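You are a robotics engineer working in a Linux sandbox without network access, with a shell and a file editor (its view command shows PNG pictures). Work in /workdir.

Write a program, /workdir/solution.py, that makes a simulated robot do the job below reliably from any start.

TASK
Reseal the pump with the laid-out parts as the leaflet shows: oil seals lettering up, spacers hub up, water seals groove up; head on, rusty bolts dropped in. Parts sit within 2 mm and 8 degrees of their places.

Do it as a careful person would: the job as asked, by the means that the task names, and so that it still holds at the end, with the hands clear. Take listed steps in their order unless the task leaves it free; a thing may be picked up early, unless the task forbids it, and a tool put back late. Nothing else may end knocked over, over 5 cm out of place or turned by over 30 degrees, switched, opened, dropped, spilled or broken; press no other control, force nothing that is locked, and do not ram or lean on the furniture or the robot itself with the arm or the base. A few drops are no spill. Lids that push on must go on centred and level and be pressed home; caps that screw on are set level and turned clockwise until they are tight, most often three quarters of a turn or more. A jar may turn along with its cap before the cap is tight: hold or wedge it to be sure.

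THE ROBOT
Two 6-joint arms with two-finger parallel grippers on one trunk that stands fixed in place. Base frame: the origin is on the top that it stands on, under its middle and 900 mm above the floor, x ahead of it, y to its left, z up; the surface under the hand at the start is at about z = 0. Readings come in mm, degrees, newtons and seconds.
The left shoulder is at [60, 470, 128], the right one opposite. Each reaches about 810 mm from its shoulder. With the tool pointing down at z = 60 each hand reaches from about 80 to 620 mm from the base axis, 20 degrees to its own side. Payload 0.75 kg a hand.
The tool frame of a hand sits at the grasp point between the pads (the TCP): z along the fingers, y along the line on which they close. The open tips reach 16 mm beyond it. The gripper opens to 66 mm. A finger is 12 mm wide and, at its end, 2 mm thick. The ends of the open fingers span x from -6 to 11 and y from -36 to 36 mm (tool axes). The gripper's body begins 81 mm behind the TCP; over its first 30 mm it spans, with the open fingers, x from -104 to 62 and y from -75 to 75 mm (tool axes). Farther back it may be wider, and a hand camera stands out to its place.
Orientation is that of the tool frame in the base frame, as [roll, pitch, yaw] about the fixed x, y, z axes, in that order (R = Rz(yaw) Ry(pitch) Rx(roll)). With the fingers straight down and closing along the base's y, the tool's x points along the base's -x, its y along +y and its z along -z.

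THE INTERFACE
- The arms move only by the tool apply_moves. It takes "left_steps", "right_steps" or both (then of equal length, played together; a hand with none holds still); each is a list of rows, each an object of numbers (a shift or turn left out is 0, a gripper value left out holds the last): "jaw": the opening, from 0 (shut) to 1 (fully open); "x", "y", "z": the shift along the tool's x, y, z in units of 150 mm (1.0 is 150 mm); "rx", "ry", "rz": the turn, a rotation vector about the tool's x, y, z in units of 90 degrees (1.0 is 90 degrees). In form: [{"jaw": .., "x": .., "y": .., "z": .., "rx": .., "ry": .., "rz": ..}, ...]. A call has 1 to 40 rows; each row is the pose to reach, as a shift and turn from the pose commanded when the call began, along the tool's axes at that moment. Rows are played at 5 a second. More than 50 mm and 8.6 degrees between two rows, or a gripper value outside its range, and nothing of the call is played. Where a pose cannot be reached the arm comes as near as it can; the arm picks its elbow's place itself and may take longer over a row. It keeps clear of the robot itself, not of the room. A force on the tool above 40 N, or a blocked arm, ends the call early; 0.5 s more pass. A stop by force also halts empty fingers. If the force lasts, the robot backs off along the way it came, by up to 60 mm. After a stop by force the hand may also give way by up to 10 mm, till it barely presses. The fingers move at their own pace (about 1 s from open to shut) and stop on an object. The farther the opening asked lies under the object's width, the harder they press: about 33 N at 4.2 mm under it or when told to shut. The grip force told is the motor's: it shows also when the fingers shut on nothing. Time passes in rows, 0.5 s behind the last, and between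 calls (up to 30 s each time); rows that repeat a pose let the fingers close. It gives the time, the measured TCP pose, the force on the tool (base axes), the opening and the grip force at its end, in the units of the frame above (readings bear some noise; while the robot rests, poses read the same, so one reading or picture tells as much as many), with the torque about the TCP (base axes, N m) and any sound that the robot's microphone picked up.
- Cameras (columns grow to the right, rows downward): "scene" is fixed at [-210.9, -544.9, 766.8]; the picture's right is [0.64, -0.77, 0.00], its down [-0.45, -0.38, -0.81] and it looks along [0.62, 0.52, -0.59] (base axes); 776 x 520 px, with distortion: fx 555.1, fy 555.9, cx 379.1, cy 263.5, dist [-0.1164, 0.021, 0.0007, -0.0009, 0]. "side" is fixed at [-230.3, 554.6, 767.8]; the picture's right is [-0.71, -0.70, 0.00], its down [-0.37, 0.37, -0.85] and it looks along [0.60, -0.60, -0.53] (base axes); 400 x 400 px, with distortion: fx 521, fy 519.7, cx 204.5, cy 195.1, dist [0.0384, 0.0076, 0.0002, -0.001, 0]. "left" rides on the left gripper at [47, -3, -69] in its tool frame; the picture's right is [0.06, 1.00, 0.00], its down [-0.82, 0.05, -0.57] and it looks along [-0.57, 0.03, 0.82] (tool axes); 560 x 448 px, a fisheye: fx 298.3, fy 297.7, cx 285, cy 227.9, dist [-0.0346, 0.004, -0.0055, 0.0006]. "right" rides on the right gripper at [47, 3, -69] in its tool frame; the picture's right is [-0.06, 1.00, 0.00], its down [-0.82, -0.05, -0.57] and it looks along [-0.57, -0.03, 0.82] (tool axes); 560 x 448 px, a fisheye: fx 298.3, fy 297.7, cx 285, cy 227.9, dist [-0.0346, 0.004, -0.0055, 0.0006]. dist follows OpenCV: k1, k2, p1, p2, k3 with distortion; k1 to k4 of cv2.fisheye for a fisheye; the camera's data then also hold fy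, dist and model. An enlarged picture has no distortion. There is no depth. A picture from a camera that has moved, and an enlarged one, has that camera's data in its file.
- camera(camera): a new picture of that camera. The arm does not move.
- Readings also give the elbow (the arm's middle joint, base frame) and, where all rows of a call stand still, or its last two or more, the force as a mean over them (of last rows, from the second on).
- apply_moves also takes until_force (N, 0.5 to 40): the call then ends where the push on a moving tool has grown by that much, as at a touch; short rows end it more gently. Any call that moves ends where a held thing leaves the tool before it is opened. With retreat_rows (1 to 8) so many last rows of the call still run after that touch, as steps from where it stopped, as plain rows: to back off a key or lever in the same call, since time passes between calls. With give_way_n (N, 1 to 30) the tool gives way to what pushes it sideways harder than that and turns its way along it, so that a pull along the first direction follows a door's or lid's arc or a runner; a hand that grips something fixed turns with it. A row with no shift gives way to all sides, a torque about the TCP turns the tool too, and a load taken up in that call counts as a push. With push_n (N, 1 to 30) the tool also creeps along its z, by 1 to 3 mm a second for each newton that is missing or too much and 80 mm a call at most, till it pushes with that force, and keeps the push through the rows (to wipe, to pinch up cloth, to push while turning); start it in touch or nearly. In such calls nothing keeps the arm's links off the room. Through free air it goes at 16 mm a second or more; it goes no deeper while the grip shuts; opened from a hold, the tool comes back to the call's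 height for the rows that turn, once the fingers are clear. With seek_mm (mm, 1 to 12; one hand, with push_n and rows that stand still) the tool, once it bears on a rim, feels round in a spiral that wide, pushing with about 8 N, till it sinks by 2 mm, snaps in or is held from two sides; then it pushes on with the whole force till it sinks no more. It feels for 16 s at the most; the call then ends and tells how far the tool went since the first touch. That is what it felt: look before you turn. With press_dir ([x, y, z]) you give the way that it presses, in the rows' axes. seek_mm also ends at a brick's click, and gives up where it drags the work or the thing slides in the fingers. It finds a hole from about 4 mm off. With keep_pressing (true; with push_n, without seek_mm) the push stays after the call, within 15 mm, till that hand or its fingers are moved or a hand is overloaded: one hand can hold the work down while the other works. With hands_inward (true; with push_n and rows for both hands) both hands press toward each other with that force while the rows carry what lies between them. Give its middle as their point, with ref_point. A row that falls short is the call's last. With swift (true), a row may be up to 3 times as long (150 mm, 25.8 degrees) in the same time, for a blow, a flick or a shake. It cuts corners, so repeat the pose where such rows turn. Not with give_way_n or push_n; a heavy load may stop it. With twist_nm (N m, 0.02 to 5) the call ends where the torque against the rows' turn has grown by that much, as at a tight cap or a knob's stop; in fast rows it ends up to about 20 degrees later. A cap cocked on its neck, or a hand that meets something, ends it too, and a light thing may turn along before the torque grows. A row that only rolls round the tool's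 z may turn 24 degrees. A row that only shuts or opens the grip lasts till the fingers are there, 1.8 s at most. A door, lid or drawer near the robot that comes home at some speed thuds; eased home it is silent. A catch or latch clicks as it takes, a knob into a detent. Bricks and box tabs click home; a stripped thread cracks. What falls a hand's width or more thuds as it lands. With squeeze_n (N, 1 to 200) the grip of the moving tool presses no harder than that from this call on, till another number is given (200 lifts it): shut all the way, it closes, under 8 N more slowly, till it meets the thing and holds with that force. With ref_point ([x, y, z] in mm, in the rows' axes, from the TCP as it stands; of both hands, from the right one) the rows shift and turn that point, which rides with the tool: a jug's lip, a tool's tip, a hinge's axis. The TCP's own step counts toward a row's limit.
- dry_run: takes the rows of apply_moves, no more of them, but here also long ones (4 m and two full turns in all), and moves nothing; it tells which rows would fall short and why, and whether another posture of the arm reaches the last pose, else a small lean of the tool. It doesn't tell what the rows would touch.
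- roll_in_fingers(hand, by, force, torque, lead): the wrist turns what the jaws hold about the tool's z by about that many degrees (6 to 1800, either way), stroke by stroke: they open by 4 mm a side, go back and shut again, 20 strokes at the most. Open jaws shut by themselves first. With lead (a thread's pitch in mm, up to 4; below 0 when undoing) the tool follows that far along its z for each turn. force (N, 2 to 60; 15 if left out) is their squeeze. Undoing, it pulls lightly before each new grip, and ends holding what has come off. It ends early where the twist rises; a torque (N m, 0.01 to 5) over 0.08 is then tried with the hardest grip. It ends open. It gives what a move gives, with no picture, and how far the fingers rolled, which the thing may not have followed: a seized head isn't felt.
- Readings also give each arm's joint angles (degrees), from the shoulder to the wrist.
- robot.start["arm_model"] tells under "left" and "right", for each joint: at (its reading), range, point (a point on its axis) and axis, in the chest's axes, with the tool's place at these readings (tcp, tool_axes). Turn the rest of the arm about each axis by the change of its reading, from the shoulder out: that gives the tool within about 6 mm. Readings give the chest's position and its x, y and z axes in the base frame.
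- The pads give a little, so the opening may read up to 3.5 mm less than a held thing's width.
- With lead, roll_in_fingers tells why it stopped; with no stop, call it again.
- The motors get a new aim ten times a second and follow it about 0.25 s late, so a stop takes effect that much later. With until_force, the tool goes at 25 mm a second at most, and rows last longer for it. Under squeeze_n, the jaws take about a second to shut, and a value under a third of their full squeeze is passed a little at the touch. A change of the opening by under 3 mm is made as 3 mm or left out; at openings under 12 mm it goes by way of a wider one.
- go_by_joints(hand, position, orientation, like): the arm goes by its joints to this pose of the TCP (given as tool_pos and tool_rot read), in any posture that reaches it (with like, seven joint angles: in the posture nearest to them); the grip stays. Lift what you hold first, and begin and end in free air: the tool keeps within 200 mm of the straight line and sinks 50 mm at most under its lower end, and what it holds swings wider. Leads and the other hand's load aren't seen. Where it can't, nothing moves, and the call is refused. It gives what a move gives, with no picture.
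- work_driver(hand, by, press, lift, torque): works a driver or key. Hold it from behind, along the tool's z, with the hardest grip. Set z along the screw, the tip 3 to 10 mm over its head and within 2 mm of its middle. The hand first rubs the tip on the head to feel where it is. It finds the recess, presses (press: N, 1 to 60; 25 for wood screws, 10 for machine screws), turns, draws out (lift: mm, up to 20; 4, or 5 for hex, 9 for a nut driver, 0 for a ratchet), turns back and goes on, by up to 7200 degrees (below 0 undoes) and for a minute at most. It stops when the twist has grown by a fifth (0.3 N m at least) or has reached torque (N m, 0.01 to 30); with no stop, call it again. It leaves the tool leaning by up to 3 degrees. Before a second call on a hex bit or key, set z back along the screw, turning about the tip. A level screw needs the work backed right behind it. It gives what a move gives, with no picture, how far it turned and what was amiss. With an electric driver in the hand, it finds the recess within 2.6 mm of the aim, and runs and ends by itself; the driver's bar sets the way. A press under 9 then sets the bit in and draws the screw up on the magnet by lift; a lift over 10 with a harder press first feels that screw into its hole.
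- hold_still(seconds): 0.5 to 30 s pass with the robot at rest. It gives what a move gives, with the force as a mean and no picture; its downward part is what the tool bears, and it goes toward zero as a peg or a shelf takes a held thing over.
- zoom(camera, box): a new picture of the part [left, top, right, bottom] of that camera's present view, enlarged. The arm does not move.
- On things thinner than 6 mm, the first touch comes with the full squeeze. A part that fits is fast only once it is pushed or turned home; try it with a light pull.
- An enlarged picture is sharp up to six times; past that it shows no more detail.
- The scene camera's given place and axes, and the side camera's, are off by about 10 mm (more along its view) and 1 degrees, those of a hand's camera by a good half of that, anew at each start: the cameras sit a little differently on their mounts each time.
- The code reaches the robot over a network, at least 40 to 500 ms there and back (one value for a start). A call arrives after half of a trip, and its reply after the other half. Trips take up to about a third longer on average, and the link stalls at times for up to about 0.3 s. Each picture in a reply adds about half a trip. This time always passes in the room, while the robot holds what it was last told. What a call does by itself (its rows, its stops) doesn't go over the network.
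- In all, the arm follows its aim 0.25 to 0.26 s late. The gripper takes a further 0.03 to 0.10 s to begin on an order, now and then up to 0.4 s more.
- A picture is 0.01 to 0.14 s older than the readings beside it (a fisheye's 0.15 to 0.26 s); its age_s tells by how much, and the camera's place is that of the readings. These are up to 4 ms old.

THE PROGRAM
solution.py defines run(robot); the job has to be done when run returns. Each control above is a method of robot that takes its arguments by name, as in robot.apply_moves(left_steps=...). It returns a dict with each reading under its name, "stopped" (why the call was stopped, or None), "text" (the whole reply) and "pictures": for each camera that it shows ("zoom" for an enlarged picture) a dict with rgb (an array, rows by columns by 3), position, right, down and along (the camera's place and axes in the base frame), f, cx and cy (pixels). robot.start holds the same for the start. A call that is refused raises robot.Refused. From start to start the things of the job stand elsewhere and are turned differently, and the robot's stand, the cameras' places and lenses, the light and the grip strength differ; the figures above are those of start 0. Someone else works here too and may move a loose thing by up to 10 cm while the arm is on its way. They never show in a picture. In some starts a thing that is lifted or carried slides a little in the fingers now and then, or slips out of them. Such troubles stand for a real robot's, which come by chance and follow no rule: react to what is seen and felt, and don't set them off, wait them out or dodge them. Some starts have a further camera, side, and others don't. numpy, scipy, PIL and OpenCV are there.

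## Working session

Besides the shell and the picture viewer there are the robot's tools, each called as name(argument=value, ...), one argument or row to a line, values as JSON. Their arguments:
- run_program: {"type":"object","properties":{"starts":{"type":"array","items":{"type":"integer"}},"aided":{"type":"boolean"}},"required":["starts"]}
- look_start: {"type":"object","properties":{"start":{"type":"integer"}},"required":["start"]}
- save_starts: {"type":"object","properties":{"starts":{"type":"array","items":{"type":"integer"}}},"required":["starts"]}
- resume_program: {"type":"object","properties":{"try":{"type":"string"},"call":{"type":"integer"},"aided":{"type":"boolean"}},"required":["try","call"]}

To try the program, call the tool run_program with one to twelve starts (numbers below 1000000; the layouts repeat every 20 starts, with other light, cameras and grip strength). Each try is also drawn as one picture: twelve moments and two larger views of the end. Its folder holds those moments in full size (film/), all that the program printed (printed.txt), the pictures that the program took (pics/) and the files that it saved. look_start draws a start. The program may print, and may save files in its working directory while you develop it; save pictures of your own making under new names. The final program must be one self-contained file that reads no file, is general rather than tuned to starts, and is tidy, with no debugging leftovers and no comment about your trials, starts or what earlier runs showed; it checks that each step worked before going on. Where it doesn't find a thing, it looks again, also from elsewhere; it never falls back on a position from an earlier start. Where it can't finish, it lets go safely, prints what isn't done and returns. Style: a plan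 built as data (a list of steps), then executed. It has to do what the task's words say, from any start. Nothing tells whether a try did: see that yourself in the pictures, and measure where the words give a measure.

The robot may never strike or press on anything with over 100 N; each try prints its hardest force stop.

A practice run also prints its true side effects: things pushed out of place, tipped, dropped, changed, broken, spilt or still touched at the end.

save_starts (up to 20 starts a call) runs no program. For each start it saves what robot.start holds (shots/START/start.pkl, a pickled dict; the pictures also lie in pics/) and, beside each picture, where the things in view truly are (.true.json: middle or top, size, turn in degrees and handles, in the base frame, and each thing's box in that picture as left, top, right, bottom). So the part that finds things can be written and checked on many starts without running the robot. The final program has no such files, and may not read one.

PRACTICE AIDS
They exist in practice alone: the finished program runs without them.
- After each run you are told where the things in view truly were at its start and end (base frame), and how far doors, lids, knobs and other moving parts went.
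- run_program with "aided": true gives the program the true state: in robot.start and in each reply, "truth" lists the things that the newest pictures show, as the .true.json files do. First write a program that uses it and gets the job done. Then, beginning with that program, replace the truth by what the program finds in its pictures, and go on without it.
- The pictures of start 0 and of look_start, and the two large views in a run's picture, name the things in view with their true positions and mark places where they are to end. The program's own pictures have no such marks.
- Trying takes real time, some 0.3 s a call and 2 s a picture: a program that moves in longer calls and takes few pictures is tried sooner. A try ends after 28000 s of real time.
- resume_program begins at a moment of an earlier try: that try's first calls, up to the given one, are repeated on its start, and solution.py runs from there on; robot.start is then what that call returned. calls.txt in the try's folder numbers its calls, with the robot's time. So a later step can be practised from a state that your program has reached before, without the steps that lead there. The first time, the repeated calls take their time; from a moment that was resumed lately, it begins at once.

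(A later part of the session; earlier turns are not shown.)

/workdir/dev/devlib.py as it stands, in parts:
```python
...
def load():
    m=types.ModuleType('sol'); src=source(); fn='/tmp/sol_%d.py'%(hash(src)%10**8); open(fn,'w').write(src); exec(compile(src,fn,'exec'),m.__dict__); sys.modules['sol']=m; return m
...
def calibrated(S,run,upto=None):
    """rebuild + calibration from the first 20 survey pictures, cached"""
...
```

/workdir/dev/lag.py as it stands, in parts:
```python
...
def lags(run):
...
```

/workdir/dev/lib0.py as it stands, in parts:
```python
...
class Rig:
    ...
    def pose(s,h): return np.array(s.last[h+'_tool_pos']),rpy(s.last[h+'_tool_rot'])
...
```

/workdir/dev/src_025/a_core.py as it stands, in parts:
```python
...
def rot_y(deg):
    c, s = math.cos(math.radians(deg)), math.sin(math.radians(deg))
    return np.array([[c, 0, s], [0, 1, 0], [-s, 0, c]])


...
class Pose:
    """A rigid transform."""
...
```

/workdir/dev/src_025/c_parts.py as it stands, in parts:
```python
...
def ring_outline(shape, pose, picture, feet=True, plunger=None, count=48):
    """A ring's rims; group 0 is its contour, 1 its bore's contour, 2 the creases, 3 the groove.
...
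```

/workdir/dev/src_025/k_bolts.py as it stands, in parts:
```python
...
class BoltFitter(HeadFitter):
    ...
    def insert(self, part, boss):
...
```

View /workdir/start0/pics/000_scene.png

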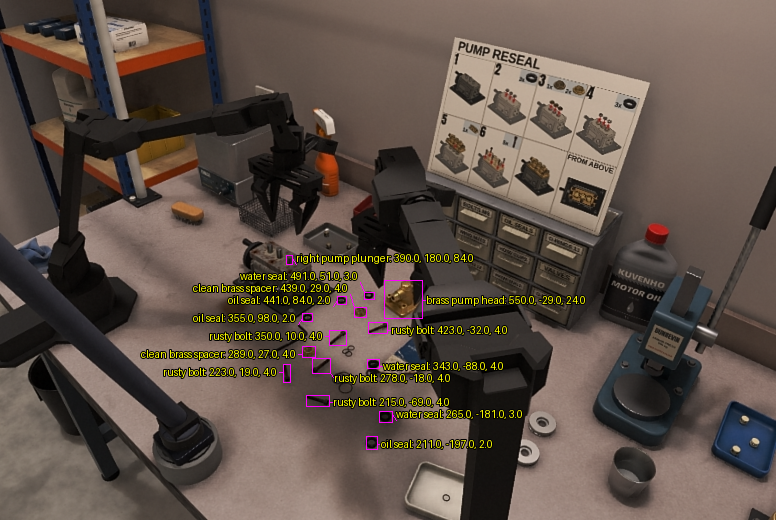

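```bash
cd /workdir && sed -n 1,140p runs/026_start4/out.txt | cut -c1-170
```

```text
[44] spacers [[0.47 [452. 102.   0.]] [0.40 [ 403. -167.    0.]] [0.34 [296.  69.   0.]]]
[46] pump [387.05 259.36  80.4 ] -0.13 0.93 [1.00 1.00 1.00 0.79 1.00 0.89]
[48] pump [387.08 259.64  80.64] -0.15 0.94 [1.00 1.00 1.00 0.85 0.94 0.92]
[50] inspect oil seal [496. 138.   0.] [498.08 137.97  -2.91] 0.19 1.00
[52] inspect water seal [340. 130.   0.] [339.78 130.24  -1.66] 0.30 0.97
[55] inspect oil seal [519. -22.   0.] [521.18 -22.76  -1.67] 0.41 0.96
[57] inspect water seal [262. -82.   0.] [262.6  -81.89   0.16] 0.31 0.96
[59] inspect oil seal [ 301. -131.    0.] [ 301.22 -131.98   -1.85] 0.26 1.00
[61] inspect water seal [ 231. -159.    0.] [ 230.29 -158.86   -1.05] 0.19 0.93
[61] stock [[head [484.5  38.5  24. ]] [water seal [262.61 -81.88   3.16]] [water seal [339.78 130.23   1.34]] [water seal [ 230.3  -158.85    1.95]] [oil seal [ 301.23 -
[61] fetch oil seal [498.08 137.97  -2.91] [0.75 -80 -5] [0.75 left -80 -5]
[64] relocate oil seal [498.65 138.15  -3.54] [ 0.56  0.18 -0.64] 0.28 0.97
[67] down [ 0.13 -0.83  0.9 ] -80 -5
[68] grip 19.10 10.00
[70] hold oil seal [ 4.16  0.61 16.77] [-0.77  0.61 -0.64] 3.81 0.67 jaw 19.10
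[72] hold oil seal [ 4.18  0.65 16.62] [ 0.03  0.04 -0.15] 0.29 0.73 jaw 19.10
[72] plunger 0 [ -0.01 -30.63  13.92] 0.86
[75] hooked [-0.17 -0.61 -0.85]
[80] RESULT oil seal 0 [-0.    0.51 -0.64] tilt 3.86 87 0.75
[80] fetch oil seal [ 301.22 -131.98   -1.85] None [0.00 right -30 0]
[83] relocate oil seal [ 301.6  -133.05   -2.37] [ 0.38 -1.07 -0.52] 0.32 0.96
[85] down [-0.07  0.5   1.17] -30 0
[86] grip 19.40 10.30
[88] hold oil seal [ 2.26  0.26 16.  ] [-0.5   0.26 -1.42] 3.71 0.73 jaw 19.40
[90] put down [176.9  -37.53  -1.67] [ 1.1   1.53 -1.22]
[92] fetch oil seal [176.9  -37.53  -1.67] [0.00 -160 0] [0.00 left -160 0]
[95] relocate oil seal [175.27 -37.77  -0.72] [-1.63 -0.24  0.95] 0.54 0.97
[99] down [ 0.35 -2.11  0.77] -160 0
[100] grip 19.40 10.20
[102] hold oil seal [ 2.69  0.59 17.87] [-0.22  0.59 -0.37] 3.73 0.77 jaw 19.40
[104] hold oil seal [ 2.54  0.63 18.09] [-0.15  0.04  0.22] 0.80 0.70 jaw 19.40
[104] plunger 1 [-0.12 -0.43 20.8 ] 0.89
[109] hooked [ 0.11 -0.42 -0.98]
[114] RESULT oil seal 1 [-0.31 -0.28 -1.07] tilt 3.26 90 0.74
[114] fetch oil seal [521.18 -22.76  -1.67] None [4.50 right 30 -30]
[117] relocate oil seal [521.73 -23.5   -2.22] [ 0.55 -0.73 -0.55] 0.36 0.85
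[119] down [ 0.49  0.35 -0.18] 30 -30
[120] grip 19.10 9.50
[122] hold oil seal [ 7.37  0.23 17.34] [-0.57  0.23  0.83] 0.40 0.51 jaw 19.10
[124] put down [176.87 -25.79  -1.67] [ 1.11  1.72 -0.33]
[126] fetch oil seal [176.87 -25.79  -1.67] [0.00 -160 0] [0.00 left -160 0]
[129] relocate oil seal [177.   -27.08  -0.77] [ 0.13 -1.29  0.89] 0.51 0.96
[132] down [-0.07 -0.86  0.6 ] -160 0
[133] grip 19.40 10.20
[135] hold oil seal [ 2.68  0.67 16.38] [-0.28  0.67 -0.59] 4.07 0.75 jaw 19.40
[137] hold oil seal [ 2.7   0.68 16.3 ] [ 0.01  0.01 -0.08] 0.36 0.65 jaw 19.40
[137] plunger 2 [ 0.12 29.2  16.37] 0.85
[140] hooked [-0.23 -0.56 -1.11]
[145] RESULT oil seal 2 [-0.04 -0.08 -1.33] tilt 2.92 -84 0.92
[145] fetch scuffed spacer [296.  69.   0.] [0.00 -150 0] [0.00 left -150 0]
[147] relocate scuffed spacer [295.09  68.83  -1.09] [-0.91 -0.17 -1.09] 0.27 0.86
[150] down [ 0.16  0.28 -0.77] -150 0
[151] grip 17.70 12.70
[153] hold scuffed spacer [ 1.02  0.18 21.69] [-1.26  0.18  1.57] 3.86 0.41 jaw 17.70
[155] hold scuffed spacer [ 1.36  0.59 19.86] [ 0.34  0.41 -1.83] 3.80 0.74 jaw 17.70
[155] plunger 0 [ -0.11 -30.8   14.29] 0.99
[159] hooked [ 0.1   0.72 -1.96]
[164] RESULT spacer 0 [0.38 0.5  0.08] tilt 0.22 40 0.85
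[164] fetch clean spacer [452. 102.   0.] [0.00 -130 0] [0.00 left -130 0]
[166] relocate clean spacer [453.6  102.05  -2.03] [ 1.6   0.05 -2.03] 0.13 0.82
[169] down [ 0.93 -1.13  2.06] -130 0
[170] grip 17.70 12.50
[172] hold clean spacer [ 2.8   0.53 21.85] [-0.19  0.53 -0.29] 0.32 0.78 jaw 17.70
[174] hold clean spacer [ 2.91  0.45 21.68] [ 0.12 -0.08 -0.17] 0.71 0.76 jaw 17.70
[174] plunger 1 [-0.14 -0.49 21.31] 0.98
[176] hooked [ 0.5   0.53 -2.04]
[181] RESULT spacer 1 [ 0.18  0.16 -0.05] tilt 0.20 38 0.83
[181] fetch clean spacer [ 403. -167.    0.] None [0.00 right -50 0]
[184] relocate clean spacer [ 405.43 -168.46   -1.47] [ 2.43 -1.46 -1.47] 0.59 0.82
[188] down [ 0.49 -0.01 -0.33] -50 0
[189] grip 17.70 12.60
[191] hold clean spacer [ 3.53  0.19 19.7 ] [ 0.38  0.19 -0.39] 0.54 0.77 jaw 17.70
[193] put down [177.89 -37.91  -1.67] [ 0.08  1.81 -0.85]
[195] fetch clean spacer [177.89 -37.91  -1.67] [0.00 -160 0] [0.00 left -160 0]
[198] relocate clean spacer [176.66 -38.23   0.13] [-1.22 -0.32  1.8 ] 0.23 0.85
[200] down [-0.44  0.01  0.2 ] -160 0
[201] grip 17.40 13.00
[203] hold clean spacer [ 3.56  0.65 20.4 ] [ 0.21  0.65 -0.87] 0.39 0.72 jaw 17.40
[205] hold clean spacer [ 3.65  0.57 20.2 ] [ 0.09 -0.08 -0.2 ] 0.29 0.70 jaw 17.40
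[205] plunger 2 [-0.22 29.55 18.16] 0.98
[212] hooked [ 0.01  0.55 -1.67]
[217] RESULT spacer 2 [ 0.1  -0.16 -0.35] tilt 0.58 -17 0.85
[217] CHECKPOINT 1
[217] fetch water seal [339.78 130.24  -1.66] [0.75 20 -5] [0.75 left 20 -5]
[219] relocate water seal [339.46 131.04  -1.98] [-0.32  0.8  -0.32] 0.31 0.97
[221] down [ 0.64 -1.96  0.46] 20 -5
[222] grip 20.60 0.30
[224] hold water seal [ 3.02  0.59 17.03] [-0.25  0.59 -0.01] 0.46 0.80 jaw 20.60
[226] hold water seal [ 2.93  0.59 17.16] [-0.09 -0.    0.13] 0.16 0.77 jaw 20.60
[234] RESULT water seal 1 [ 0.08 -0.38  5.83] tilt 12.59 -90 0.85
[234] TRIAL fb 1 HANG [ 0.1 -0.4  5.8] tilt 13 to -91 depth 6.9 jaw 20.6 end [ 0.02 -0.33 -0.85]
[245] RESULT water seal 1 [ 0.02 -0.01 -0.67] tilt 0.44 83 0.85
[245] TRIAL   nudge 1.50 OK   [ 0.  -0.  -0.7] tilt 0 to 84
[250] grip 20.60 4.00
[252] hold water seal [ 3.14  0.62 16.23] [-0.03  0.62 -0.11] 0.25 0.80 jaw 20.60
[254] put down [272.17 205.95  -1.67] [ 1.83 -1.95 -0.54]
[256] fetch water seal [272.17 205.95  -1.67] [0.00 -110 0] [0.00 left -110 0]
[258] relocate water seal [271.55 206.21  -2.09] [-0.62  0.25 -0.43] 0.28 0.98
[261] down [-0.2  -0.12  0.92] -110 0
[262] grip 20.00 0.60
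[264] hold water seal [ 0.73  0.78 18.64] [-2.29  0.78  1.52] 2.76 0.88 jaw 20.00
[266] hold water seal [ 0.36  0.78 19.24] [-0.38  0.    0.6 ] 0.70 0.87 jaw 20.00
[274] pushed [ 2.26 -1.22 -2.12] 24.90
[279] RESULT water seal 2 [-0.16  0.73  2.89] tilt 7.53 -25 0.86
[279] TRIAL side 2 HANG [-0.2  0.7  2.9] tilt 8 to -25 depth 4.0 jaw 20.6 end [ 0.1  -1.57 -2.83]
[290] RESULT water seal 2 [-0.11  0.8   2.37] tilt 5.23 -113 0.87
[290] TRIAL   nudge 1.50 HANG [-0.1  0.8  2.4] tilt 5 to -114
[298] RESULT water seal 2 [-0.54  0.49 -0.98] tilt 0.38 71 0.86
[298] TRIAL   nudge 0 OK   [-0.5  0.5 -1. ] tilt 0 to 71
[301] grip 20.60 3.80
[303] hold water seal [ 2.98  0.66 13.82] [-0.03  0.66 -0.46] 1.15 0.76 jaw 20.60
[305] put down [273.25 205.    -1.67] [ 0.79 -1.05 -3.16]
[307] fetch water seal [273.25 205.    -1.67] [0.00 -110 0] [0.00 left -110 0]
[309] relocate water seal [272.65 205.35  -1.28] [-0.6   0.35  0.39] 0.27 0.97
[311] down [-0.71 -0.56  0.3 ] -110 0
[312] grip 20.00 0.90
[314] hold water seal [ 2.29  0.68 18.28] [-1.32  0.68  1.78] 2.19 0.86 jaw 20.00
[316] hold water seal [ 1.83  0.74 18.93] [-0.45  0.06  0.65] 0.91 0.86 jaw 20.00
[322] pushed [ 4.11 -0.64 -1.69] 24.10
[327] RESULT water seal 0 [2.84 1.84 0.62] tilt 15.58 42 0.77
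[327] TRIAL early 0 HANG [2.8 1.8 0.6] tilt 16 to 43 depth 1.9 jaw 20.0 end [ 0.33 -0.46 -1.62]
[335] RESULT water seal 0 [ 2.53  0.31 -1.67] tilt 35.77 -107 0.27
[335] TRIAL lost the water seal is not on its plunger
[337] fetch water seal [262.6  -81.89   0.16] [8.81 -120 -20] [6.55 left -110 -25]
[339] relocate water seal [261.97 -82.82   0.74] [-0.63 -0.93  0.58] 0.79 0.89
[341] down [ 0.32 -0.24 -0.89] -120 -20
[342] grip 18.80 2.70
[344] hold water seal [ 5.07  0.88 17.62] [-0.85  0.88  1.06] 0.42 0.39 jaw 18.60
[346] hold water seal [ 4.43  0.93 18.68] [-0.63  0.05  1.06] 0.59 0.47 jaw 18.60
[357] pushed [ 2.25 -2.03 -0.16] 22.90
[362] RESULT water seal 1 [-0.39  0.57  6.27] tilt 2.05 130 0.24
[362] TRIAL lost the water seal is not on its plunger
[364] fetch water seal [ 230.29 -158.86   -1.05] None [0.00 right 0 0]
[367] relocate water seal [ 230.64 -159.11   -1.11] [ 0.35 -0.25 -0.06] 0.32 0.99
[369] down [0.05 1.11 0.31] 0 0
[370] grip 20.60 0.70
[372] hold water seal [ 2.73  0.26 16.7 ] [-0.34  0.26 -0.2 ] 0.72 0.82 jaw 20.90
[374] put down [163.96 -52.22  -1.67] [ 2.03  4.2  -0.61]
[376] fetch water seal [163.96 -52.22  -1.67] [0.00 -170 0] [0.00 left -170 0]
[380] relocate water seal [162.49 -52.08  -0.3 ] [-1.47  0.14  1.37] 0.11 0.96
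```

```bash
cd /workdir && cat dev/lag.py; for r in runs/026_*; do grep -h "TRIAL [a-z]* [012] " $r/out.txt | sed "s/^/${r#runs/026_start} /"; done | awk '{print}' | sed 's/TRIAL //; s/  */ /g' | awk '{d=0; for(i=1;i<=NF;i++) if($i=="depth") d=$(i+1); print d, $0}' | sort -n | cut -d' ' -f2- | cut -c1-110
```

```text
import sys; sys.path.insert(0,'/workdir/dev')
from devlib import *
import cv2
from scipy.spatial.transform import Rotation
S=load()
def lags(run):
    L=readlog(run); arm=S.Arm(Fake(L),'left'); C=commands(S,L,'left'); out=[]; ev=[]
    for n,(name,k,r) in enumerate(L):
        if 'left_tool_pos' not in r: continue
        q0=arm.q.copy(); arm.note(r)
        if name=='go_by_joints' and k['hand']=='left': ev.append((n,'reset'))
        if name!='apply_moves' or 'left_steps' not in k or C[n] is None or C[n-1] is None: continue
        if 'squeeze_n' in k: ev.append((n,'close' if k['left_steps'][-1].get('jaw',1)*66<21 else 'open')); continue
        cs=[]; q=q0
        for w in k['left_steps']:
            q=arm.kin.inverse(C[n-1]@S.Pose(150*np.array([w[a] for a in 'xyz']),S.turn(90*np.array([w['r'+a] for a in 'xyz']))),q); cs.append(q)
        if len(cs)<4: continue
        d1,d2=cs[-2]-cs[-3],cs[-3]-cs[-4]; sag,fr=arm.droop(arm.q)
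        ok=(np.abs(d1)>0.15)&(d1*d2>0)
        out.append((n,np.where(ok,cs[-1]-arm.q-sag-fr*np.sign(d1),np.nan),np.sign(d1),arm.q.copy()))
    return out,ev
if __name__=='__main__':
  ims=[]
  for run in sys.argv[1:]:
    out,ev=lags(run); im=np.full((6*110,1350,3),255,np.uint8); X=lambda n:int(n*3)+20
    for n,e in ev: cv2.line(im,(X(n),0),(X(n),660),dict(reset=(0,0,0),close=(200,230,200),open=(230,230,230))[e],1)
    for j in range(6):
        cv2.line(im,(0,j*110+55),(1350,j*110+55),(150,150,150),1); cv2.line(im,(0,j*110),(1350,j*110),(0,0,0),1)
        for n,r,s,q in out:
            if not np.isnan(r[j]): cv2.circle(im,(X(n),int(j*110+55-55*np.clip(r[j],-1,1))),3,(255,0,0) if s[j]>0 else (0,0,255),-1)
    for n in range(0,440,50): cv2.putText(im,str(n),(X(n),14),0,0.5,(0,0,0),1)
    ims.append(im)
  show(ims,'/tmp/m.png',1,1.0)
1 [1024] lay 0 OK [-0.1 0.1 -0.5] tilt 0 to 44 depth 1.0 jaw 20.1 end [-0.31 -0.82 -0.91]
17 [501] early 0 OK [-0.9 0.2 -1.1] tilt 0 to 15 depth 1.9 jaw 20.0 end [ 0.13 -0.76 -1.73]
4 [327] early 0 HANG [2.8 1.8 0.6] tilt 16 to 43 depth 1.9 jaw 20.0 end [ 0.33 -0.46 -1.62]
17 [376] lay 0 HANG [0. 0.3 1.1] tilt 9 to -2 depth 2.6 jaw 20.2 end [-0.82 -0.93 -1.31]
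17 [638] side 0 HANG [0.7 0.9 1.2] tilt 15 to 59 depth 2.7 jaw 20.6 end [ 0.88 -0.02 -2.75]
1 [598] early 0 OK [-0.1 -0.1 -0.4] tilt 0 to -133 depth 2.9 jaw 19.8 end [-0.01 -0.26 -1.39]
1 [503] lay 0 OK [-0.4 -0.4 -0.3] tilt 0 to -153 depth 3.1 jaw 20.4 end [-1.16 -0.51 -0.53]
1 [759] side 0 HANG [1.5 1.4 1.3] tilt 15 to 54 depth 3.1 jaw 20.1 end [ 0.69 -0.67 -2.3 ]
1 [900] fb 0 HANG [ 0.7 -0.7 -0.6] tilt 8 to 63 depth 3.1 jaw 20.7 end [ 0.62 1.27 -1.85]
4 [403] fb 2 OK [ 0.1 0.1 -0.8] tilt 0 to 92 depth 3.8 jaw 20.3 end [ 0.16 0.1 -1.55]
4 [279] side 2 HANG [-0.2 0.7 2.9] tilt 8 to -25 depth 4.0 jaw 20.6 end [ 0.1 -1.57 -2.83]
1 [420] early 2 HANG [-0.6 -0.1 2.5] tilt 6 to -10 depth 5.4 jaw 20.1 end [ 0.67 -0.8 -0.86]
17 [679] early 1 HANG [ 0.1 -1.5 3.3] tilt 33 to 100 depth 5.4 jaw 19.3 end [-0.93 -0.8 0.14]
1 [940] side 1 HANG [-0.1 -0.1 4.4] tilt 15 to 19 depth 5.6 jaw 20.7 end [ 0.64 -1. -2.57]
1 [568] side 2 OK [-0.4 0.7 -1.1] tilt 4 to 139 depth 5.9 jaw 20.7 end [-0.1 -0.95 -2.17]
1 [801] early 1 HANG [-0.3 -0.1 3.1] tilt 6 to -12 depth 6.4 jaw 19.5 end [ 0.06 -0.72 -1.77]
4 [234] fb 1 HANG [ 0.1 -0.4 5.8] tilt 13 to -91 depth 6.9 jaw 20.6 end [ 0.02 -0.33 -0.85]
1 [1060] fb 1 HANG [-0.4 -0.2 5.2] tilt 14 to 13 depth 7.2 jaw 20.4 end [ 0.55 0.1 -0.53]
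1 [388] side 1 OK [-0.4 0.2 -0.4] tilt 0 to -175 depth 7.6 jaw 20.7 end [ 0.03 -1.13 -2.19]
1 [842] lay 2 HANG [ 0.3 -0.2 7. ] tilt 23 to 67 depth 7.9 jaw 19.8 end [-0.08 0.05 -1.82]
17 [249] side 1 HANG [-0.7 -0.2 6.2] tilt 11 to 33 depth 7.9 jaw 20.6 end [-0.34 -1.52 -2.25]
17 [308] early 2 HANG [-1.1 0.1 6.6] tilt 8 to 29 depth 8.1 jaw 20.5 end [-0.21 -0.5 -1.7 ]
17 [733] lay 2 HANG [-2. 3.5 6.2] tilt 23 to 90 depth 8.2 jaw 18.7 end [-0.78 -0.04 -2.69]
17 [468] side 2 HANG [1.3 1.8 6.5] tilt 48 to 65 depth 8.3 jaw 19.0 end [ 0.62 0.1 -2.46]
1 [639] lay 1 HANG [-0.8 0.2 7. ] tilt 31 to 141 depth 8.6 jaw 19.8 end [-0.55 -0.51 -1.13]
1 [981] early 2 HANG [-0.5 0.8 6.5] tilt 7 to -29 depth 8.6 jaw 18.6 end [ 0.26 -1.33 -2.22]
6 [1008] early 1 HANG [ 0.5 -0.5 6.1] tilt 19 to 91 depth 8.6 jaw 20.1 end [ 0.31 0.29 -0.05]
1 [699] fb 2 HANG [-0.3 0.1 6.3] tilt 17 to 16 depth 8.7 jaw 20.7 end [ 0.52 0.32 -0.66]
17 [568] fb 2 HANG [-0.4 0.1 6.1] tilt 6 to 26 depth 9.1 jaw 21.1 end [-0.04 1.15 -2.07]
17 [419] fb 1 HANG [-1. 2.9 6.5] tilt 39 to 97 depth 9.7 jaw 19.1 end [ 0.45 0.48 -2.2 ]
```

```bash
cd /workdir && for r in runs/020_* runs/021_* runs/025_*; do echo $r $(stat -c '%w' $r/log.pkl | cut -c12-19) $(stat -c '%y' $r/log.pkl | cut -c12-19) $(wc -l < $r/calls.txt); done; nproc; free -m; df -h /workdir | tail -1; du -sh runs
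```

```text
runs/020_start10 06:46:20 06:49:05 45
runs/020_start2 06:46:45 06:49:18 45
runs/020_start3 06:46:20 06:49:01 45
runs/020_start4 06:46:46 06:49:25 45
runs/020_start5 06:46:20 06:48:58 45
runs/020_start6 06:46:18 06:49:05 45
runs/020_start7 06:46:44 06:49:17 45
runs/020_start9 06:46:43 06:49:18 45
runs/021_start11 07:10:12 07:15:17 85
runs/021_start12 07:10:52 07:14:06 48
runs/021_start13 07:10:52 07:15:41 83
runs/021_start15 07:10:51 07:15:37 83
runs/021_start16 07:10:13 07:15:00 80
runs/021_start17 07:10:11 07:14:47 82
runs/021_start18 07:10:10 07:14:48 82
runs/021_start19 07:10:50 07:15:25 82
runs/025_start0 09:20:39 09:29:51 117
runs/025_start1 09:20:45 09:29:24 118
runs/025_start10 09:19:41 09:36:48 235
runs/025_start11 09:19:42 09:39:21 263
runs/025_start14 09:20:42 09:29:27 137
runs/025_start4 09:19:41 09:39:15 282
runs/025_start8 09:19:42 09:25:31 63
2
               total        used        free      shared  buff/cache   available
Mem:            3984         352        3512          13         353        3632
Swap:              0           0           0
/dev/vda        252G  5.2G   77G   7% /
3.3G	runs
```

```bash
cd /workdir && cat > /tmp/ig.py <<'E'
import sys; sys.path.insert(0,'/workdir/dev')
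from lag import *
D=[lags(r)[0] for r in ['026_start4','026_start16','026_start17','026_start3','026_start6','025_start11','025_start10']]
pickle.dump(D,open('/tmp/lags.pkl','wb'))
for mode in ('keep','fade'):
  for g in (0,0.3,0.5,0.7,1.0):
    E=[]
    for out in D:
        b=np.zeros(6); qp=None
        for n,r,s,q in out:
            far=qp is None or np.abs(q-qp).max()>12
            if far and mode=='fade': b*=0.3
            if not far: E.append(r-b)
            ok=~np.isnan(r)&(np.abs(r)<0.9); b[ok]+=g*(r-b)[ok]; qp=q
    E=np.array(E); print(mode,g,np.nanmedian(np.abs(E),0)*1.48,np.nanpercentile(np.abs(E),90,axis=0),(~np.isnan(E)).sum(0))
E
python /tmp/ig.py
```

```text
keep 0 [0.17 0.17 0.24 0.18 0.25 0.25] [0.22 0.28 0.45 0.3  0.39 0.45] [ 70 392 273 274 525 102]
keep 0.3 [0.17 0.19 0.22 0.17 0.23 0.29] [0.26 0.32 0.47 0.29 0.38 0.4 ] [ 70 392 273 274 525 102]
keep 0.5 [0.17 0.2  0.24 0.18 0.24 0.3 ] [0.28 0.34 0.47 0.3  0.38 0.39] [ 70 392 273 274 525 102]
keep 0.7 [0.2  0.2  0.27 0.2  0.26 0.31] [0.29 0.36 0.49 0.32 0.41 0.42] [ 70 392 273 274 525 102]
keep 1.0 [0.23 0.23 0.29 0.24 0.3  0.37] [0.29 0.4  0.55 0.36 0.47 0.5 ] [ 70 392 273 274 525 102]
fade 0 [0.17 0.17 0.24 0.18 0.25 0.25] [0.22 0.28 0.45 0.3  0.39 0.45] [ 70 392 273 274 525 102]
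fade 0.3 [0.14 0.18 0.23 0.17 0.22 0.27] [0.24 0.31 0.43 0.27 0.38 0.38] [ 70 392 273 274 525 102]
fade 0.5 [0.15 0.19 0.23 0.17 0.24 0.3 ] [0.28 0.33 0.47 0.29 0.39 0.39] [ 70 392 273 274 525 102]
fade 0.7 [0.17 0.2  0.25 0.19 0.26 0.3 ] [0.28 0.35 0.49 0.31 0.4  0.4 ] [ 70 392 273 274 525 102]
fade 1.0 [0.23 0.23 0.29 0.22 0.29 0.37] [0.29 0.39 0.53 0.33 0.46 0.48] [ 70 392 273 274 525 102]
```

```bash
cd /workdir && cat > /tmp/ig2.py <<'E'
import pickle,numpy as np
np.set_printoptions(suppress=True,linewidth=200,precision=2)
D=pickle.load(open('/tmp/lags.pkl','rb'))
for out in D:
    r=np.array([o[1] for o in out]); s=np.array([o[2] for o in out]); r[np.abs(r)>1]=np.nan
    p=np.nanmedian(np.where(s>0,r,np.nan),0); m=np.nanmedian(np.where(s<0,r,np.nan),0)
    print('bias',(p+m)/2,'fric',(p-m)/2,'sd',np.nanmedian(np.abs(r-np.where(s>0,p,m)),0)*1.48)
r=np.concatenate([[o[1]*o[2] for o in out] for out in D])
for j in range(6): print(j,np.histogram(r[:,j][~np.isnan(r[:,j])],np.arange(-0.7,0.71,0.1))[0])
E
python /tmp/ig2.py 2>&1 | grep -v Warn
```

```text
bias [-0.11  0.    0.01  0.03  0.07 -0.08] fric [ 0.07  0.05  0.04 -0.04  0.03  0.01] sd [0.11 0.16 0.14 0.14 0.21 0.24]
bias [-0.12 -0.01 -0.06  0.11  0.03 -0.19] fric [0.05 0.05 0.1  0.13 0.01 0.12] sd [0.06 0.11 0.35 0.16 0.23 0.24]
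bias [ 0.02  0.04 -0.1  -0.04  0.1  -0.02] fric [0.14 0.05 0.02 0.08 0.02 0.07] sd [0.16 0.16 0.22 0.14 0.21 0.29]
bias [-0.2   0.02  0.08  0.1  -0.11 -0.06] fric [-0.01  0.05 -0.01  0.06  0.02  0.11] sd [0.15 0.12 0.22 0.14 0.21 0.15]
bias [-0.12  0.08 -0.11  0.06  0.09 -0.11] fric [-0.03  0.05  0.13  0.03  0.09  0.16] sd [0.11 0.19 0.37 0.12 0.3  0.27]
bias [ 0.07 -0.01  0.07  0.07 -0.05 -0.01] fric [-0.08  0.02  0.11  0.09 -0.08  0.12] sd [0.12 0.2  0.36 0.19 0.29 0.23]
bias [-0.04  0.02  0.04  0.05 -0.01 -0.04] fric [-0.1   0.    0.01 -0.13  0.04 -0.15] sd [0.11 0.13 0.36 0.3  0.34 0.39]
0 [ 0  0  0  1  6 12 26 35 39 33 15  1  0  0]
1 [  1   0   3  11  30  62 120 168 125  80  21   8   2   5]
2 [ 2  4 13 28 34 61 72 89 73 31 36 26  8  8]
3 [ 1  0  0  7 17 41 66 81 86 51 21 14  4  0]
4 [  4  13  23  43  72  89 128 114 124  75  51  32   7   3]
5 [ 0  0  3  8 25 36 36 52 47 35 24 18 16  6]
```

```bash
cd /workdir && for s in 0 1 10 11 14; do echo "== $s"; sed -n '/CHECKPOINT 0/,$p' runs/025_start$s/out.txt | cut -c1-200 | head -32; done
```

```text
== 0
[61] CHECKPOINT 0
[64] head [550.67 -28.73   0.22] [2.17 2.77 0.22] 81.67 0.87 24.00 [0.88 1.00 0.00 0.00 0.00 0.74 0.91]
[64] hop 26 -36 130 [ 51.63  51.65  51.81 -29.86  38.34  44.55]
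[68] took head 25.50 [-2.43  1.14 37.98]
[69] lifted [ 5.37 -5.98 27.83] [ 51.77  51.91  46.09 -27.34  42.64  40.71] [-15.90 22.30 -11.30] 25.00
[70] swung [156.43  38.23  32.86] [ 87.75  51.9   45.2  -26.59 121.46 154.39] [-0.60 15.60 -13.30] 25.00
[72] set down [156.49  42.96   4.93] [ 87.97  51.24  51.74 -25.89 115.37 156.69]
[78] head [156.41  40.95   1.04] [-0.56 -1.83  0.82] 169.47 0.83 24.00 [0.00 0.00 0.58 1.00 1.00 0.67 0.95]
[82] took head 25.30 [-1.41 -0.97 38.24]
[83] lifted [ 2.24 -3.64 27.68] [ 77.93  18.35  93.22  -2.7   63.67 -25.35] [0.80 -4.50 -20.80] 25.30
[87] head in hand [-1.67 -1.19  0.96] [ 0.22 -0.36  0.25] 0.81 [1.00 0.49 1.00 1.00 1.00 0.78 0.70]
[87] pump beside head [-0.87  0.58 -0.85] [-0.01  0.    0.05] 0.86 [1.00 1.00 0.92 0.71 1.00 0.74]
[95] over pump 24 [ 1.28  0.09 26.65] [-0.43 -0.28  0.5 ] [-0.20 0.10 -15.40]
[102] over pump 11 [ 0.51  1.11 14.42] [ 0.09 -0.    0.36] [0.20 0.40 -14.70]
[103] over pump -3 [ 0.66  0.06 -0.45] [ 0.11 -0.13  0.26] [0.00 0.70 -4.00]
[109] head [388.52 207.66  81.93] [-1.83  0.08  0.24] 0.64 0.81 20.00 [0.00 0.00 0.54 0.88 0.92 0.75 0.93]
[109] RESULT head [-1.46 -0.34 -0.29] [-0.1  -0.05  0.37]
[109] CHECKPOINT 3
[109] fetch bolt [232.49  31.7    4.99] [0.84 -120.00 -35] [0.00 left -120.00 -30]
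[111] relocate bolt [214.61   1.1    4.74] [-17.88 -30.6   -0.25] 88.53 0.56
[114] down [ 1.42 -0.43  1.36] -122.69 -35
[117] hold bolt [ 5.91  0.73 13.87] [ 0.8   0.73 -0.57] 2.74 0.63 jaw 8.80
== 1
[61] CHECKPOINT 0
[64] head [563.66  69.36   2.23] [-0.84  0.86  2.23] 131.24 0.83 22.13 [1.00 0.79 0.00 0.00 0.00 0.76 0.84]
[64] hop 26 -36 90 [ 51.08  53.98  46.01 -44.81  67.83  89.77]
[67] took head 26.40 [-0.67  1.81 38.23]
[68] lifted [ 2.8  -2.21 22.  ] [ 51.3   54.45  40.9  -44.11  71.58  86.77] [-14.30 18.40 -13.90] 24.90
[69] swung [152.7   24.48  31.07] [ 87.23  53.75  40.92 -24.78 122.68 163.68] [-1.00 12.00 -12.60] 24.90
[71] STOPPED stopped in row 3 (left hand): the force on the tool passed its limit at 40 N (the readings are from after the stop); the commanded pose is now the measured one
[72] set down [152.31  28.25  20.42] [ 87.26  53.99  42.91 -24.59 121.43 163.91]
[79] head [158.35  26.83   2.12] [ 6.17 -0.07 -0.11] -179.12 0.85 24.00 [0.00 0.00 0.71 1.00 1.00 0.78 0.87]
[83] took head 25.50 [ 2.68  0.33 38.09]
[84] lifted [ 0.83 -1.72 28.12] [ 79.06  20.13  91.2   -4.98  65.28 -13.9 ] [0.80 -3.60 -21.40] 25.50
[88] head in hand [ 1.93 -0.7   0.03] [ 0.23 -0.62 -0.34] 0.55 [0.31 0.83 0.11 0.96 0.28 0.56 0.64]
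[88] pump beside head [-0.69  0.12 -0.48] [ 0.    0.01 -0.08] 0.80 [1.00 1.00 0.62 0.26 1.00 0.85]
[96] over pump 24 [ 0.44  1.8  26.86] [ 0.2  -0.37 -0.11] [-2.40 2.80 -14.90]
[103] over pump 11 [ 1.12  0.85 14.51] [ 0.14 -0.36  0.32] [-2.30 1.20 -16.70]
[104] over pump -3 [ 1.45 -0.19  1.91] [-0.15 -0.5   0.18] [4.60 -6.10 5.10]
[110] head [391.97 207.04  85.94] [-4.23  3.82 -0.12] 0.98 0.71 24.00 [0.00 0.00 0.62 0.42 1.00 0.66 0.78]
[110] RESULT head [-2.59  3.32  1.81] [-0.01  0.01  1.23]
[110] CHECKPOINT 3
[110] fetch bolt [229.23  28.88   4.99] [12.94 -84.00 -35] [0.00 left -84.00 -20]
[112] relocate bolt [232.51  -6.52   5.78] [  3.29 -35.4    0.79] 85.41 0.64
[115] down [-0.05 -0.09 -0.68] -85.99 -35
[118] hold bolt [ 4.53  0.59 11.95] [ 0.26  0.59 -0.28] 0.83 0.67 jaw 8.70
== 10
[61] CHECKPOINT 0
[64] head [523.88 -82.01   1.06] [1.38 1.49 1.06] 87.51 0.91 21.68 [0.88 1.00 0.00 0.00 0.00 0.84 0.93]
[64] hop 26 -3 40 [ 55.51  58.99  38.51 -28.61  44.18  59.57]
[70] took head 24.50 [-1.98  3.48 32.94]
[71] lifted [ 6.36 -2.31 35.52] [ 55.6   58.62  33.82 -27.1   47.71  55.22] [-17.50 26.10 -8.90] 22.00
[72] STOPPED stopped in row 11 (left hand): the force on the tool passed its limit at 40 N (the readings are from after the stop); the commanded pose is now the measured one
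[73] swung [528.04 -36.59  39.67] [ 58.05  58.84  33.33 -41.32  62.4   79.55] [7.50 -12.90 -12.30] 22.00
[74] RESULT lost the head is not in the fingers
[118] spacers []
[118] stock [[head [524.5  -43.5   23.83]] [water seal [ 382.78 -260.5     3.15]] [water seal [ 232.91 -272.13    2.87]] [oil seal [474.56  38.27   2.8 ]] [water seal [212.48  33.13   2.9 ]] [oil seal
[120] head [523.75 -44.99  -0.07] [-0.75 -1.49  0.1 ] 88.35 0.74 20.21 [0.92 0.58 0.00 0.00 0.00 0.69 0.76]
[120] hop 26 -33 120 [ 53.25  55.81  41.3  -22.95  51.15  51.59]
[126] took head 25.80 [ 1.13 -1.42 39.4 ]
[127] lifted [ 2.07 -3.23 25.01] [ 53.13  55.28  37.51 -21.97  54.28  49.3 ] [-3.40 4.10 -10.40] 25.00
[128] STOPPED stopped in row 19 (left hand): the force on the tool passed its limit at 40 N (the readings are from after the stop); the commanded pose is now the measured one
[129] swung [377.75 -29.28   9.92] [ 69.7   56.33  38.   -36.66  86.97 102.83] [5.80 -15.60 -13.20] 25.00
[131] STOPPED stopped in row 4 (left hand): the force on the tool passed its limit at 40 N (the readings are from after the stop); the commanded pose is now the measured one
[132] set down [377.95 -29.77   6.53] [ 69.93  56.36  38.85 -37.31  86.22 103.35]
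[137] head [381.41 -30.05   0.29] [ 3.41 -0.12  0.36] 131.34 0.41 21.14 [0.12 0.27 0.00 0.00 0.00 0.48 0.52]
[137] RESULT lost the head is not where it stood
[181] spacers []
[181] stock [[head [377.99 -29.93  23.93]] [water seal [ 382.78 -260.5     3.15]] [water seal [ 232.91 -272.13    2.87]] [water seal [212.48  33.13   2.9 ]] [oil seal [474.56  38.27   2.8 ]] [oil seal
[183] head [378.98 -31.32   0.22] [ 0.99 -1.38  0.29] 130.91 0.50 22.41 [0.10 1.00 0.00 0.00 0.00 0.35 0.56]
[183] RESULT lost the head is not where it stood
[227] spacers []
[227] stock [[head [377.99 -29.93  23.93]] [water seal [ 382.78 -260.5     3.15]] [water seal [ 232.91 -272.13    2.87]] [oil seal [474.56  38.27   2.8 ]] [water seal [212.48  33.13   2.9 ]] [oil seal
[227] CHECKPOINT 3
[227] fetch bolt [219.   -17.02   4.99] [10.16 -90.00 -35] [0.00 left -90.00 -25]
[229] relocate bolt [218.06 -54.1    5.73] [ -0.94 -37.08   0.74] 86.01 0.72
[232] down [0.06 0.06 0.58] -93.38 -35
[235] hold bolt [ 5.46  0.38 13.41] [-0.01  0.38 -0.08] 10.99 0.68 jaw 9.00
== 11
[68] CHECKPOINT 0
[71] head [568.4    4.5    0.15] [ 3.9  -2.    0.15] 168.67 0.70 24.00 [0.26 1.00 0.00 0.00 0.00 0.74 0.73]
[71] hop 52 -33 -100 [ 33.95  54.52  48.23  40.1   48.66 -80.83]
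[75] took head 28.40 [ 1.88  1.96 36.26]
[76] lifted [ 7.77 -4.78 56.27] [ 34.13  54.1   38.79  35.96  55.7  -71.6 ] [-29.00 19.30 -12.30] 25.30
[77] STOPPED stopped in row 13 (left hand): the force on the tool passed its limit at 40 N (the readings are from after the stop); the commanded pose is now the measured one
[78] swung [450.98 -56.36  42.86] [ 41.65  55.03  39.05  42.98  70.1  -90.18] [-9.30 9.10 -15.60] 25.30
[80] STOPPED stopped in row 3 (left hand): the force on the tool passed its limit at 40 N (the readings are from after the stop); the commanded pose is now the measured one
[81] set down [452.3  -53.96  30.02] [ 41.7   55.78  39.52  42.17  69.45 -90.22]
[86] head [462.48 -53.7   -0.75] [ 9.16 -4.63 -0.89] 140.30 0.47 24.00 [0.75 0.47 0.00 0.00 0.00 0.52 0.31]
[86] RESULT lost the head is not where it stood
[130] spacers []
[130] stock [[head [453.32 -49.07  24.15]] [water seal [383.73  75.61   5.02]] [water seal [ 304.01 -178.14    4.87]] [water seal [352.77 -23.18   6.43]] [oil seal [ 354.35 -272.08    3.36]] [oil seal
[132] head [461.34 -51.44   0.15] [ 8.02 -2.37  0.01] 140.60 0.56 24.00 [1.00 0.41 0.00 0.00 0.00 0.57 0.42]
[132] hop 52 -27 -80 [ 42.22  57.15  40.28  37.21  65.94 -91.11]
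[137] took head 25.90 [-1.26 -0.96 46.57]
[138] lifted [ 2.83 -2.05 54.15] [ 41.63  56.6   30.24  37.08  73.71 -84.26] [-25.40 23.70 -14.70] 25.30
[139] STOPPED stopped in row 4 (left hand): the force on the tool passed its limit at 40 N (the readings are from after the stop); the commanded pose is now the measured one
[140] swung [457.27 -51.35  34.27] [ 42.02  57.71  31.26  36.72  73.97 -85.22] [22.30 -20.60 -9.70] 25.30
[142] STOPPED stopped in row 3 (left hand): the force on the tool passed its limit at 40 N (the readings are from after the stop); the commanded pose is now the measured one
[143] set down [456.3  -48.15  20.87] [ 42.11  58.42  31.94  36.04  73.73 -85.24]
[148] head [453.43 -45.59  -0.18] [-4.87 -2.99 -0.33] 134.94 0.49 24.00 [1.00 0.33 0.00 0.00 0.00 0.63 0.25]
[148] RESULT lost the head is not where it stood
[192] spacers []
[192] stock [[head [458.3  -42.6   24.15]] [water seal [383.73  75.61   5.02]] [water seal [ 304.01 -178.14    4.87]] [water seal [352.77 -23.18   6.43]] [oil seal [288.92  90.13   4.03]] [oil seal [ 
[194] head [453.56 -45.44  -0.23] [-4.74 -2.84 -0.38] 135.59 0.50 24.00 [1.00 0.24 0.00 0.00 0.00 0.69 0.27]
[194] hop 52 -27 -70 [ 43.61  57.74  36.77  30.95  70.78 -90.25]
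[199] took head 31.20 [-0.4  -0.69 37.38]
[199] RESULT lost the head is not in the fingers
[243] spacers []
[243] stock [[head [460.5  -39.5   25.51]] [water seal [ 304.01 -178.14    4.87]] [water seal [383.73  75.61   5.02]] [water seal [352.77 -23.18   6.43]] [oil seal [ 354.35 -272.08    3.36]] [oil seal
[243] CHECKPOINT 3
== 14
[68] CHECKPOINT 0
[68] fetch oil seal [410.11 179.49  -0.03] [0.00 0 0] [0.00 left 0 0]
[71] relocate oil seal [409.86 181.16  -0.47] [-0.24  1.67 -0.44] 0.17 0.98
[74] down [ 0.02 -1.58  0.76] 0 0
[77] hold oil seal [ 2.1   0.64 15.79] [-0.87  0.64 -1.18] 3.95 0.68 jaw 19.40
[79] hold oil seal [ 2.25  0.6  15.53] [ 0.16 -0.05 -0.25] 0.39 0.74 jaw 19.40
[79] plunger 0 [ -0.12 -30.74  14.15] 0.97
[82] hooked [-0.12 -0.15 -0.76]
[87] RESULT oil seal 0 [-0.38  0.62 -0.62] tilt 2.47 103 0.74
[87] fetch oil seal [373.42  41.58   0.24] [0.00 -140 0] [0.00 left -140 0]
[89] relocate oil seal [373.15  39.6    0.22] [-0.26 -1.97 -0.02] 0.25 0.93
[91] down [ 0.19  0.18 -0.24] -140 0
[94] hold oil seal [ 2.3   0.56 15.22] [-0.27  0.56 -0.54] 3.51 0.72 jaw 19.20
[96] hold oil seal [ 2.2   0.58 15.32] [-0.1   0.02  0.1 ] 1.58 0.75 jaw 19.20
[96] plunger 1 [-0.21 -0.6  20.7 ] 0.92
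[98] hooked [-0.13 -0.58 -0.68]
[103] RESULT oil seal 1 [-0.52 -0.86 -1.24] tilt 3.06 -89 0.91
[109] hold oil seal [ 3.03  0.59 16.03] [ 0.85  0.59 -0.33] 0.92 0.65 jaw 19.40
[111] hold oil seal [ 2.73  0.61 15.85] [-0.3   0.02 -0.18] 6.93 0.73 jaw 19.40
[111] plunger 1 [-0.13 -0.5  21.52] 0.93
[113] hooked [-0.31 -0.49 -0.64]
[118] RESULT oil seal 1 [-0.84 -0.78 -0.57] tilt 4.20 98 0.76
[127] hold oil seal [ 2.49  0.57 16.44] [-0.12  0.57 -0.25] 11.45 0.51 jaw 19.20
[129] hold oil seal [ 2.76  0.72 17.06] [0.27 0.14 0.62] 11.37 0.72 jaw 19.20
[129] plunger 1 [-0.02 -0.15 20.76] 0.97
[132] hooked [-0.15 -1.17  0.18]
[137] RESULT oil seal 1 [-0.43 -0.55 -1.52] tilt 3.55 -85 0.92
```

```bash
cd /workdir && cat dev/holds.py; cat > /tmp/sq.py <<'E'
import sys,re; sys.path.insert(0,'/workdir/dev')
from devlib import *
S=load(); from sol import *
rows=[]
for run in ['026_start4','026_start17','026_start1']:
    L,arms,P=calibrated(S,run); PN={p.n:p for p in P}; prev=''
    lines=open(f'/workdir/runs/{run}/out.txt').read().split('\n')
    for i,l in enumerate(lines):
        m=re.match(r'\[(\d+)\] hold water seal \[(.*?)\] \[(.*?)\] (\S+) (\S+) jaw (\S+)',l)
        if m and 'down' in lines[i-2] and lines[i-2].split()[-1] in('0','-5'):
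            p=PN[int(m[1])]; h=np.array(m[2].split(),float)-np.array(m[3].split(),float); jaw=float(m[6]); lean=float(lines[i-2].split()[-1])
            hold=Pose(h+[0,0.6,0],rot_y(-180-lean)); out=[]
            for c,ex in ((None,0),(0.3,0),(0.3,1),(0.3,0.5)):
                sy=1 if c is None else min(1,(jaw+c)/21); sx=1+ex*(1-sy)
                def ol(pose,pic):
                    o=ring_outline('water seal',pose,pic); d=(o.points-pose.p)@pic.tool.rot
                    o.points=pose.p+(d*[sx,sy,1])@pic.tool.rot.T; return o
                f=Fit([p],ol,p.tool@hold,(1.5,0.6,1.2,1.5,6,FIXED),p.tool.rot,(24,18,14,10,8,5,3))
                g=(p.tool.inv()@f.pose).p; out+=[g[0]-h[0],g[2]-h[2],f.share]
            rows.append([jaw,h[2]]+out)
rows=np.array(sorted(rows)); print(rows)
E
python /tmp/sq.py
```

```text
import sys,re,glob
for f in sorted(glob.glob('/workdir/runs/%s*/out.txt'%sys.argv[1])):
    L=open(f).read().split('\n'); rel=None; out=[]
    for i,l in enumerate(L):
        nums=lambda s:[float(v) for v in re.findall(r'-?\d+\.?\d*',s.split('] ',1)[1])]
        if ' relocate ' in l: rel=nums(l); kind=l.split()[2][:3]
        if ' down ' in l and 'put' not in l and 'set' not in l and kind==sys.argv[2]:
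            d=nums(l); h=[nums(x) for x in L[i+1:i+4] if ' hold ' in x]
            if h: h=h[0]; out.append('%s (%d,%d) z%.1f dn%.1f l%d: prior %.1f fit %.1f,%.1f t%.0f s%.2f'%(l.split()[0],rel[0],rel[1],rel[2],d[2],d[4],h[2]-h[5],h[0],h[2],h[6],h[7]))
    print(f.split('/')[3]); [print('   ',o) for o in out[:5]]
[[18.3  16.25 -1.   -0.75  0.49 -1.3  -0.57  0.65 -1.3   0.18  0.4  -1.   -0.57  0.44]
 [18.6  16.4  -0.64  2.24  0.47  0.72 -0.    0.76  0.87 -0.2   0.51 -0.05  1.32  0.55]
 [18.7  16.26 -1.97  2.12  0.46 -0.32 -0.29  0.79 -1.02  0.73  0.47 -0.26  0.05  0.68]
 [18.7  16.5  -2.63  2.51  0.58 -0.29 -1.    0.73 -0.13 -0.38  0.37 -0.41 -0.83  0.54]
 [18.8  16.22 -2.24  2.08  0.5  -0.91 -0.21  0.76 -0.27 -0.34  0.45 -0.94 -0.04  0.59]
 [19.   16.75 -1.03  2.67  0.55  0.55  0.16  0.8   0.22  0.81  0.43  1.02 -0.13  0.75]
 [19.1  16.31 -1.75  1.28  0.45 -0.83 -0.17  0.76 -0.26 -0.21  0.74 -1.82  1.63  0.7 ]
 [19.7  16.59 -1.35  1.2   0.78  0.06 -0.83  0.77  0.13 -0.78  0.55  0.26 -0.88  0.72]
 [19.8  15.58 -0.65  2.35  0.81  0.59  0.32  0.83  0.53  0.46  0.63  0.81  0.25  0.76]
 [19.8  15.98 -0.46  1.85  0.77  0.78 -0.22  0.78  0.28  1.03  0.68  0.77  0.09  0.7 ]
 [19.8  16.08 -1.41  1.92  0.78 -0.04 -0.26  0.78 -0.38  0.17  0.61 -0.39  0.13  0.67]
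 [19.8  16.25 -1.67  1.98  0.78 -0.44  0.04  0.76  0.01 -0.16  0.73 -0.23 -0.03  0.74]
 [19.8  16.25 -1.62  1.74  0.79  0.03 -0.82  0.77 -0.64  0.7   0.58  0.09 -0.64  0.71]
 [19.8  16.33 -1.45  2.    0.83 -0.16 -0.1   0.79  0.04  0.11  0.67 -0.28  0.34  0.69]
 [19.8  16.41 -1.41  1.77  0.78 -0.41  0.12  0.81 -0.1   0.15  0.69 -0.41  0.36  0.72]
 [20.   16.37 -1.74  1.84  0.9   0.   -0.57  0.75  0.21 -0.54  0.71  0.09 -0.54  0.73]
 [20.   16.48 -1.8   1.46  0.82 -0.79 -0.05  0.8  -0.78  0.29  0.66 -0.92  0.31  0.71]
 [20.   16.5  -1.41  1.91  0.86 -0.6   0.45  0.78 -0.44  0.3   0.64 -0.47  0.3   0.67]
 [20.   16.58 -1.34  1.69  0.82 -0.41  0.25  0.82 -0.14  0.22  0.72 -0.26  0.22  0.75]
 [20.   17.12 -2.27  1.51  0.88 -1.24  0.02  0.85 -0.14 -1.18  0.55 -1.04 -0.07  0.78]
 [20.1  16.   -1.35  2.09  0.74 -0.53  0.79  0.86 -0.35  0.87  0.76 -0.46  0.86  0.79]
 [20.1  16.03 -1.17  1.68  0.8  -0.35  0.36  0.83 -0.1   0.34  0.72 -0.37  0.52  0.79]
 [20.1  16.82 -1.65  1.92  0.89 -0.47  0.19  0.84 -0.27  0.19  0.77 -0.4   0.23  0.8 ]
 [20.2  16.44 -1.38  1.49  0.85 -0.54  0.26  0.83 -0.44  0.35  0.74 -0.55  0.39  0.79]
 [20.2  16.55 -1.45  1.22  0.87 -0.73  0.12  0.81 -0.49  0.02  0.75 -0.62  0.08  0.77]
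 [20.2  17.09 -1.16 -1.07  0.25 -1.82 -0.72  0.35 -0.99 -1.66  0.49 -0.99 -1.75  0.48]
 [20.4  15.39 -0.57  0.52  0.81 -0.02 -0.32  0.76  0.1  -0.34  0.74  0.03 -0.32  0.75]
 [20.4  16.13 -0.55 -1.25  0.43 -1.18 -0.43  0.49 -0.76 -0.83  0.5  -1.18 -0.34  0.46]
 [20.4  16.41 -0.66  0.08  0.84 -0.15 -0.74  0.77 -0.04 -0.75  0.75 -0.04 -0.82  0.77]
 [20.6  17.04 -0.28  0.04  0.79 -0.07 -0.27  0.78 -0.05 -0.26  0.78 -0.06 -0.26  0.78]
 [20.7  16.31 -0.39 -0.52  0.78 -0.39 -0.52  0.78 -0.39 -0.52  0.78 -0.39 -0.52  0.78]
 [20.7  16.72 -0.13 -0.29  0.76 -0.13 -0.29  0.76 -0.13 -0.29  0.76 -0.13 -0.29  0.76]
 [20.7  16.75 -0.28 -0.84  0.8  -0.28 -0.84  0.8  -0.28 -0.84  0.8  -0.28 -0.84  0.8 ]
 [20.9  16.9  -0.34 -0.2   0.83 -0.34 -0.2   0.83 -0.34 -0.2   0.83 -0.34 -0.2   0.83]
 [20.9  16.9   0.37 -0.    0.07  0.37 -0.    0.07  0.37 -0.    0.07  0.37 -0.    0.07]
 [20.9  17.24 -0.67 -0.57  0.82 -0.67 -0.57  0.82 -0.67 -0.57  0.82 -0.67 -0.57  0.82]
 [21.   16.97 -0.06 -0.16  0.06 -0.06 -0.16  0.06 -0.06 -0.16  0.06 -0.06 -0.16  0.06]]
```

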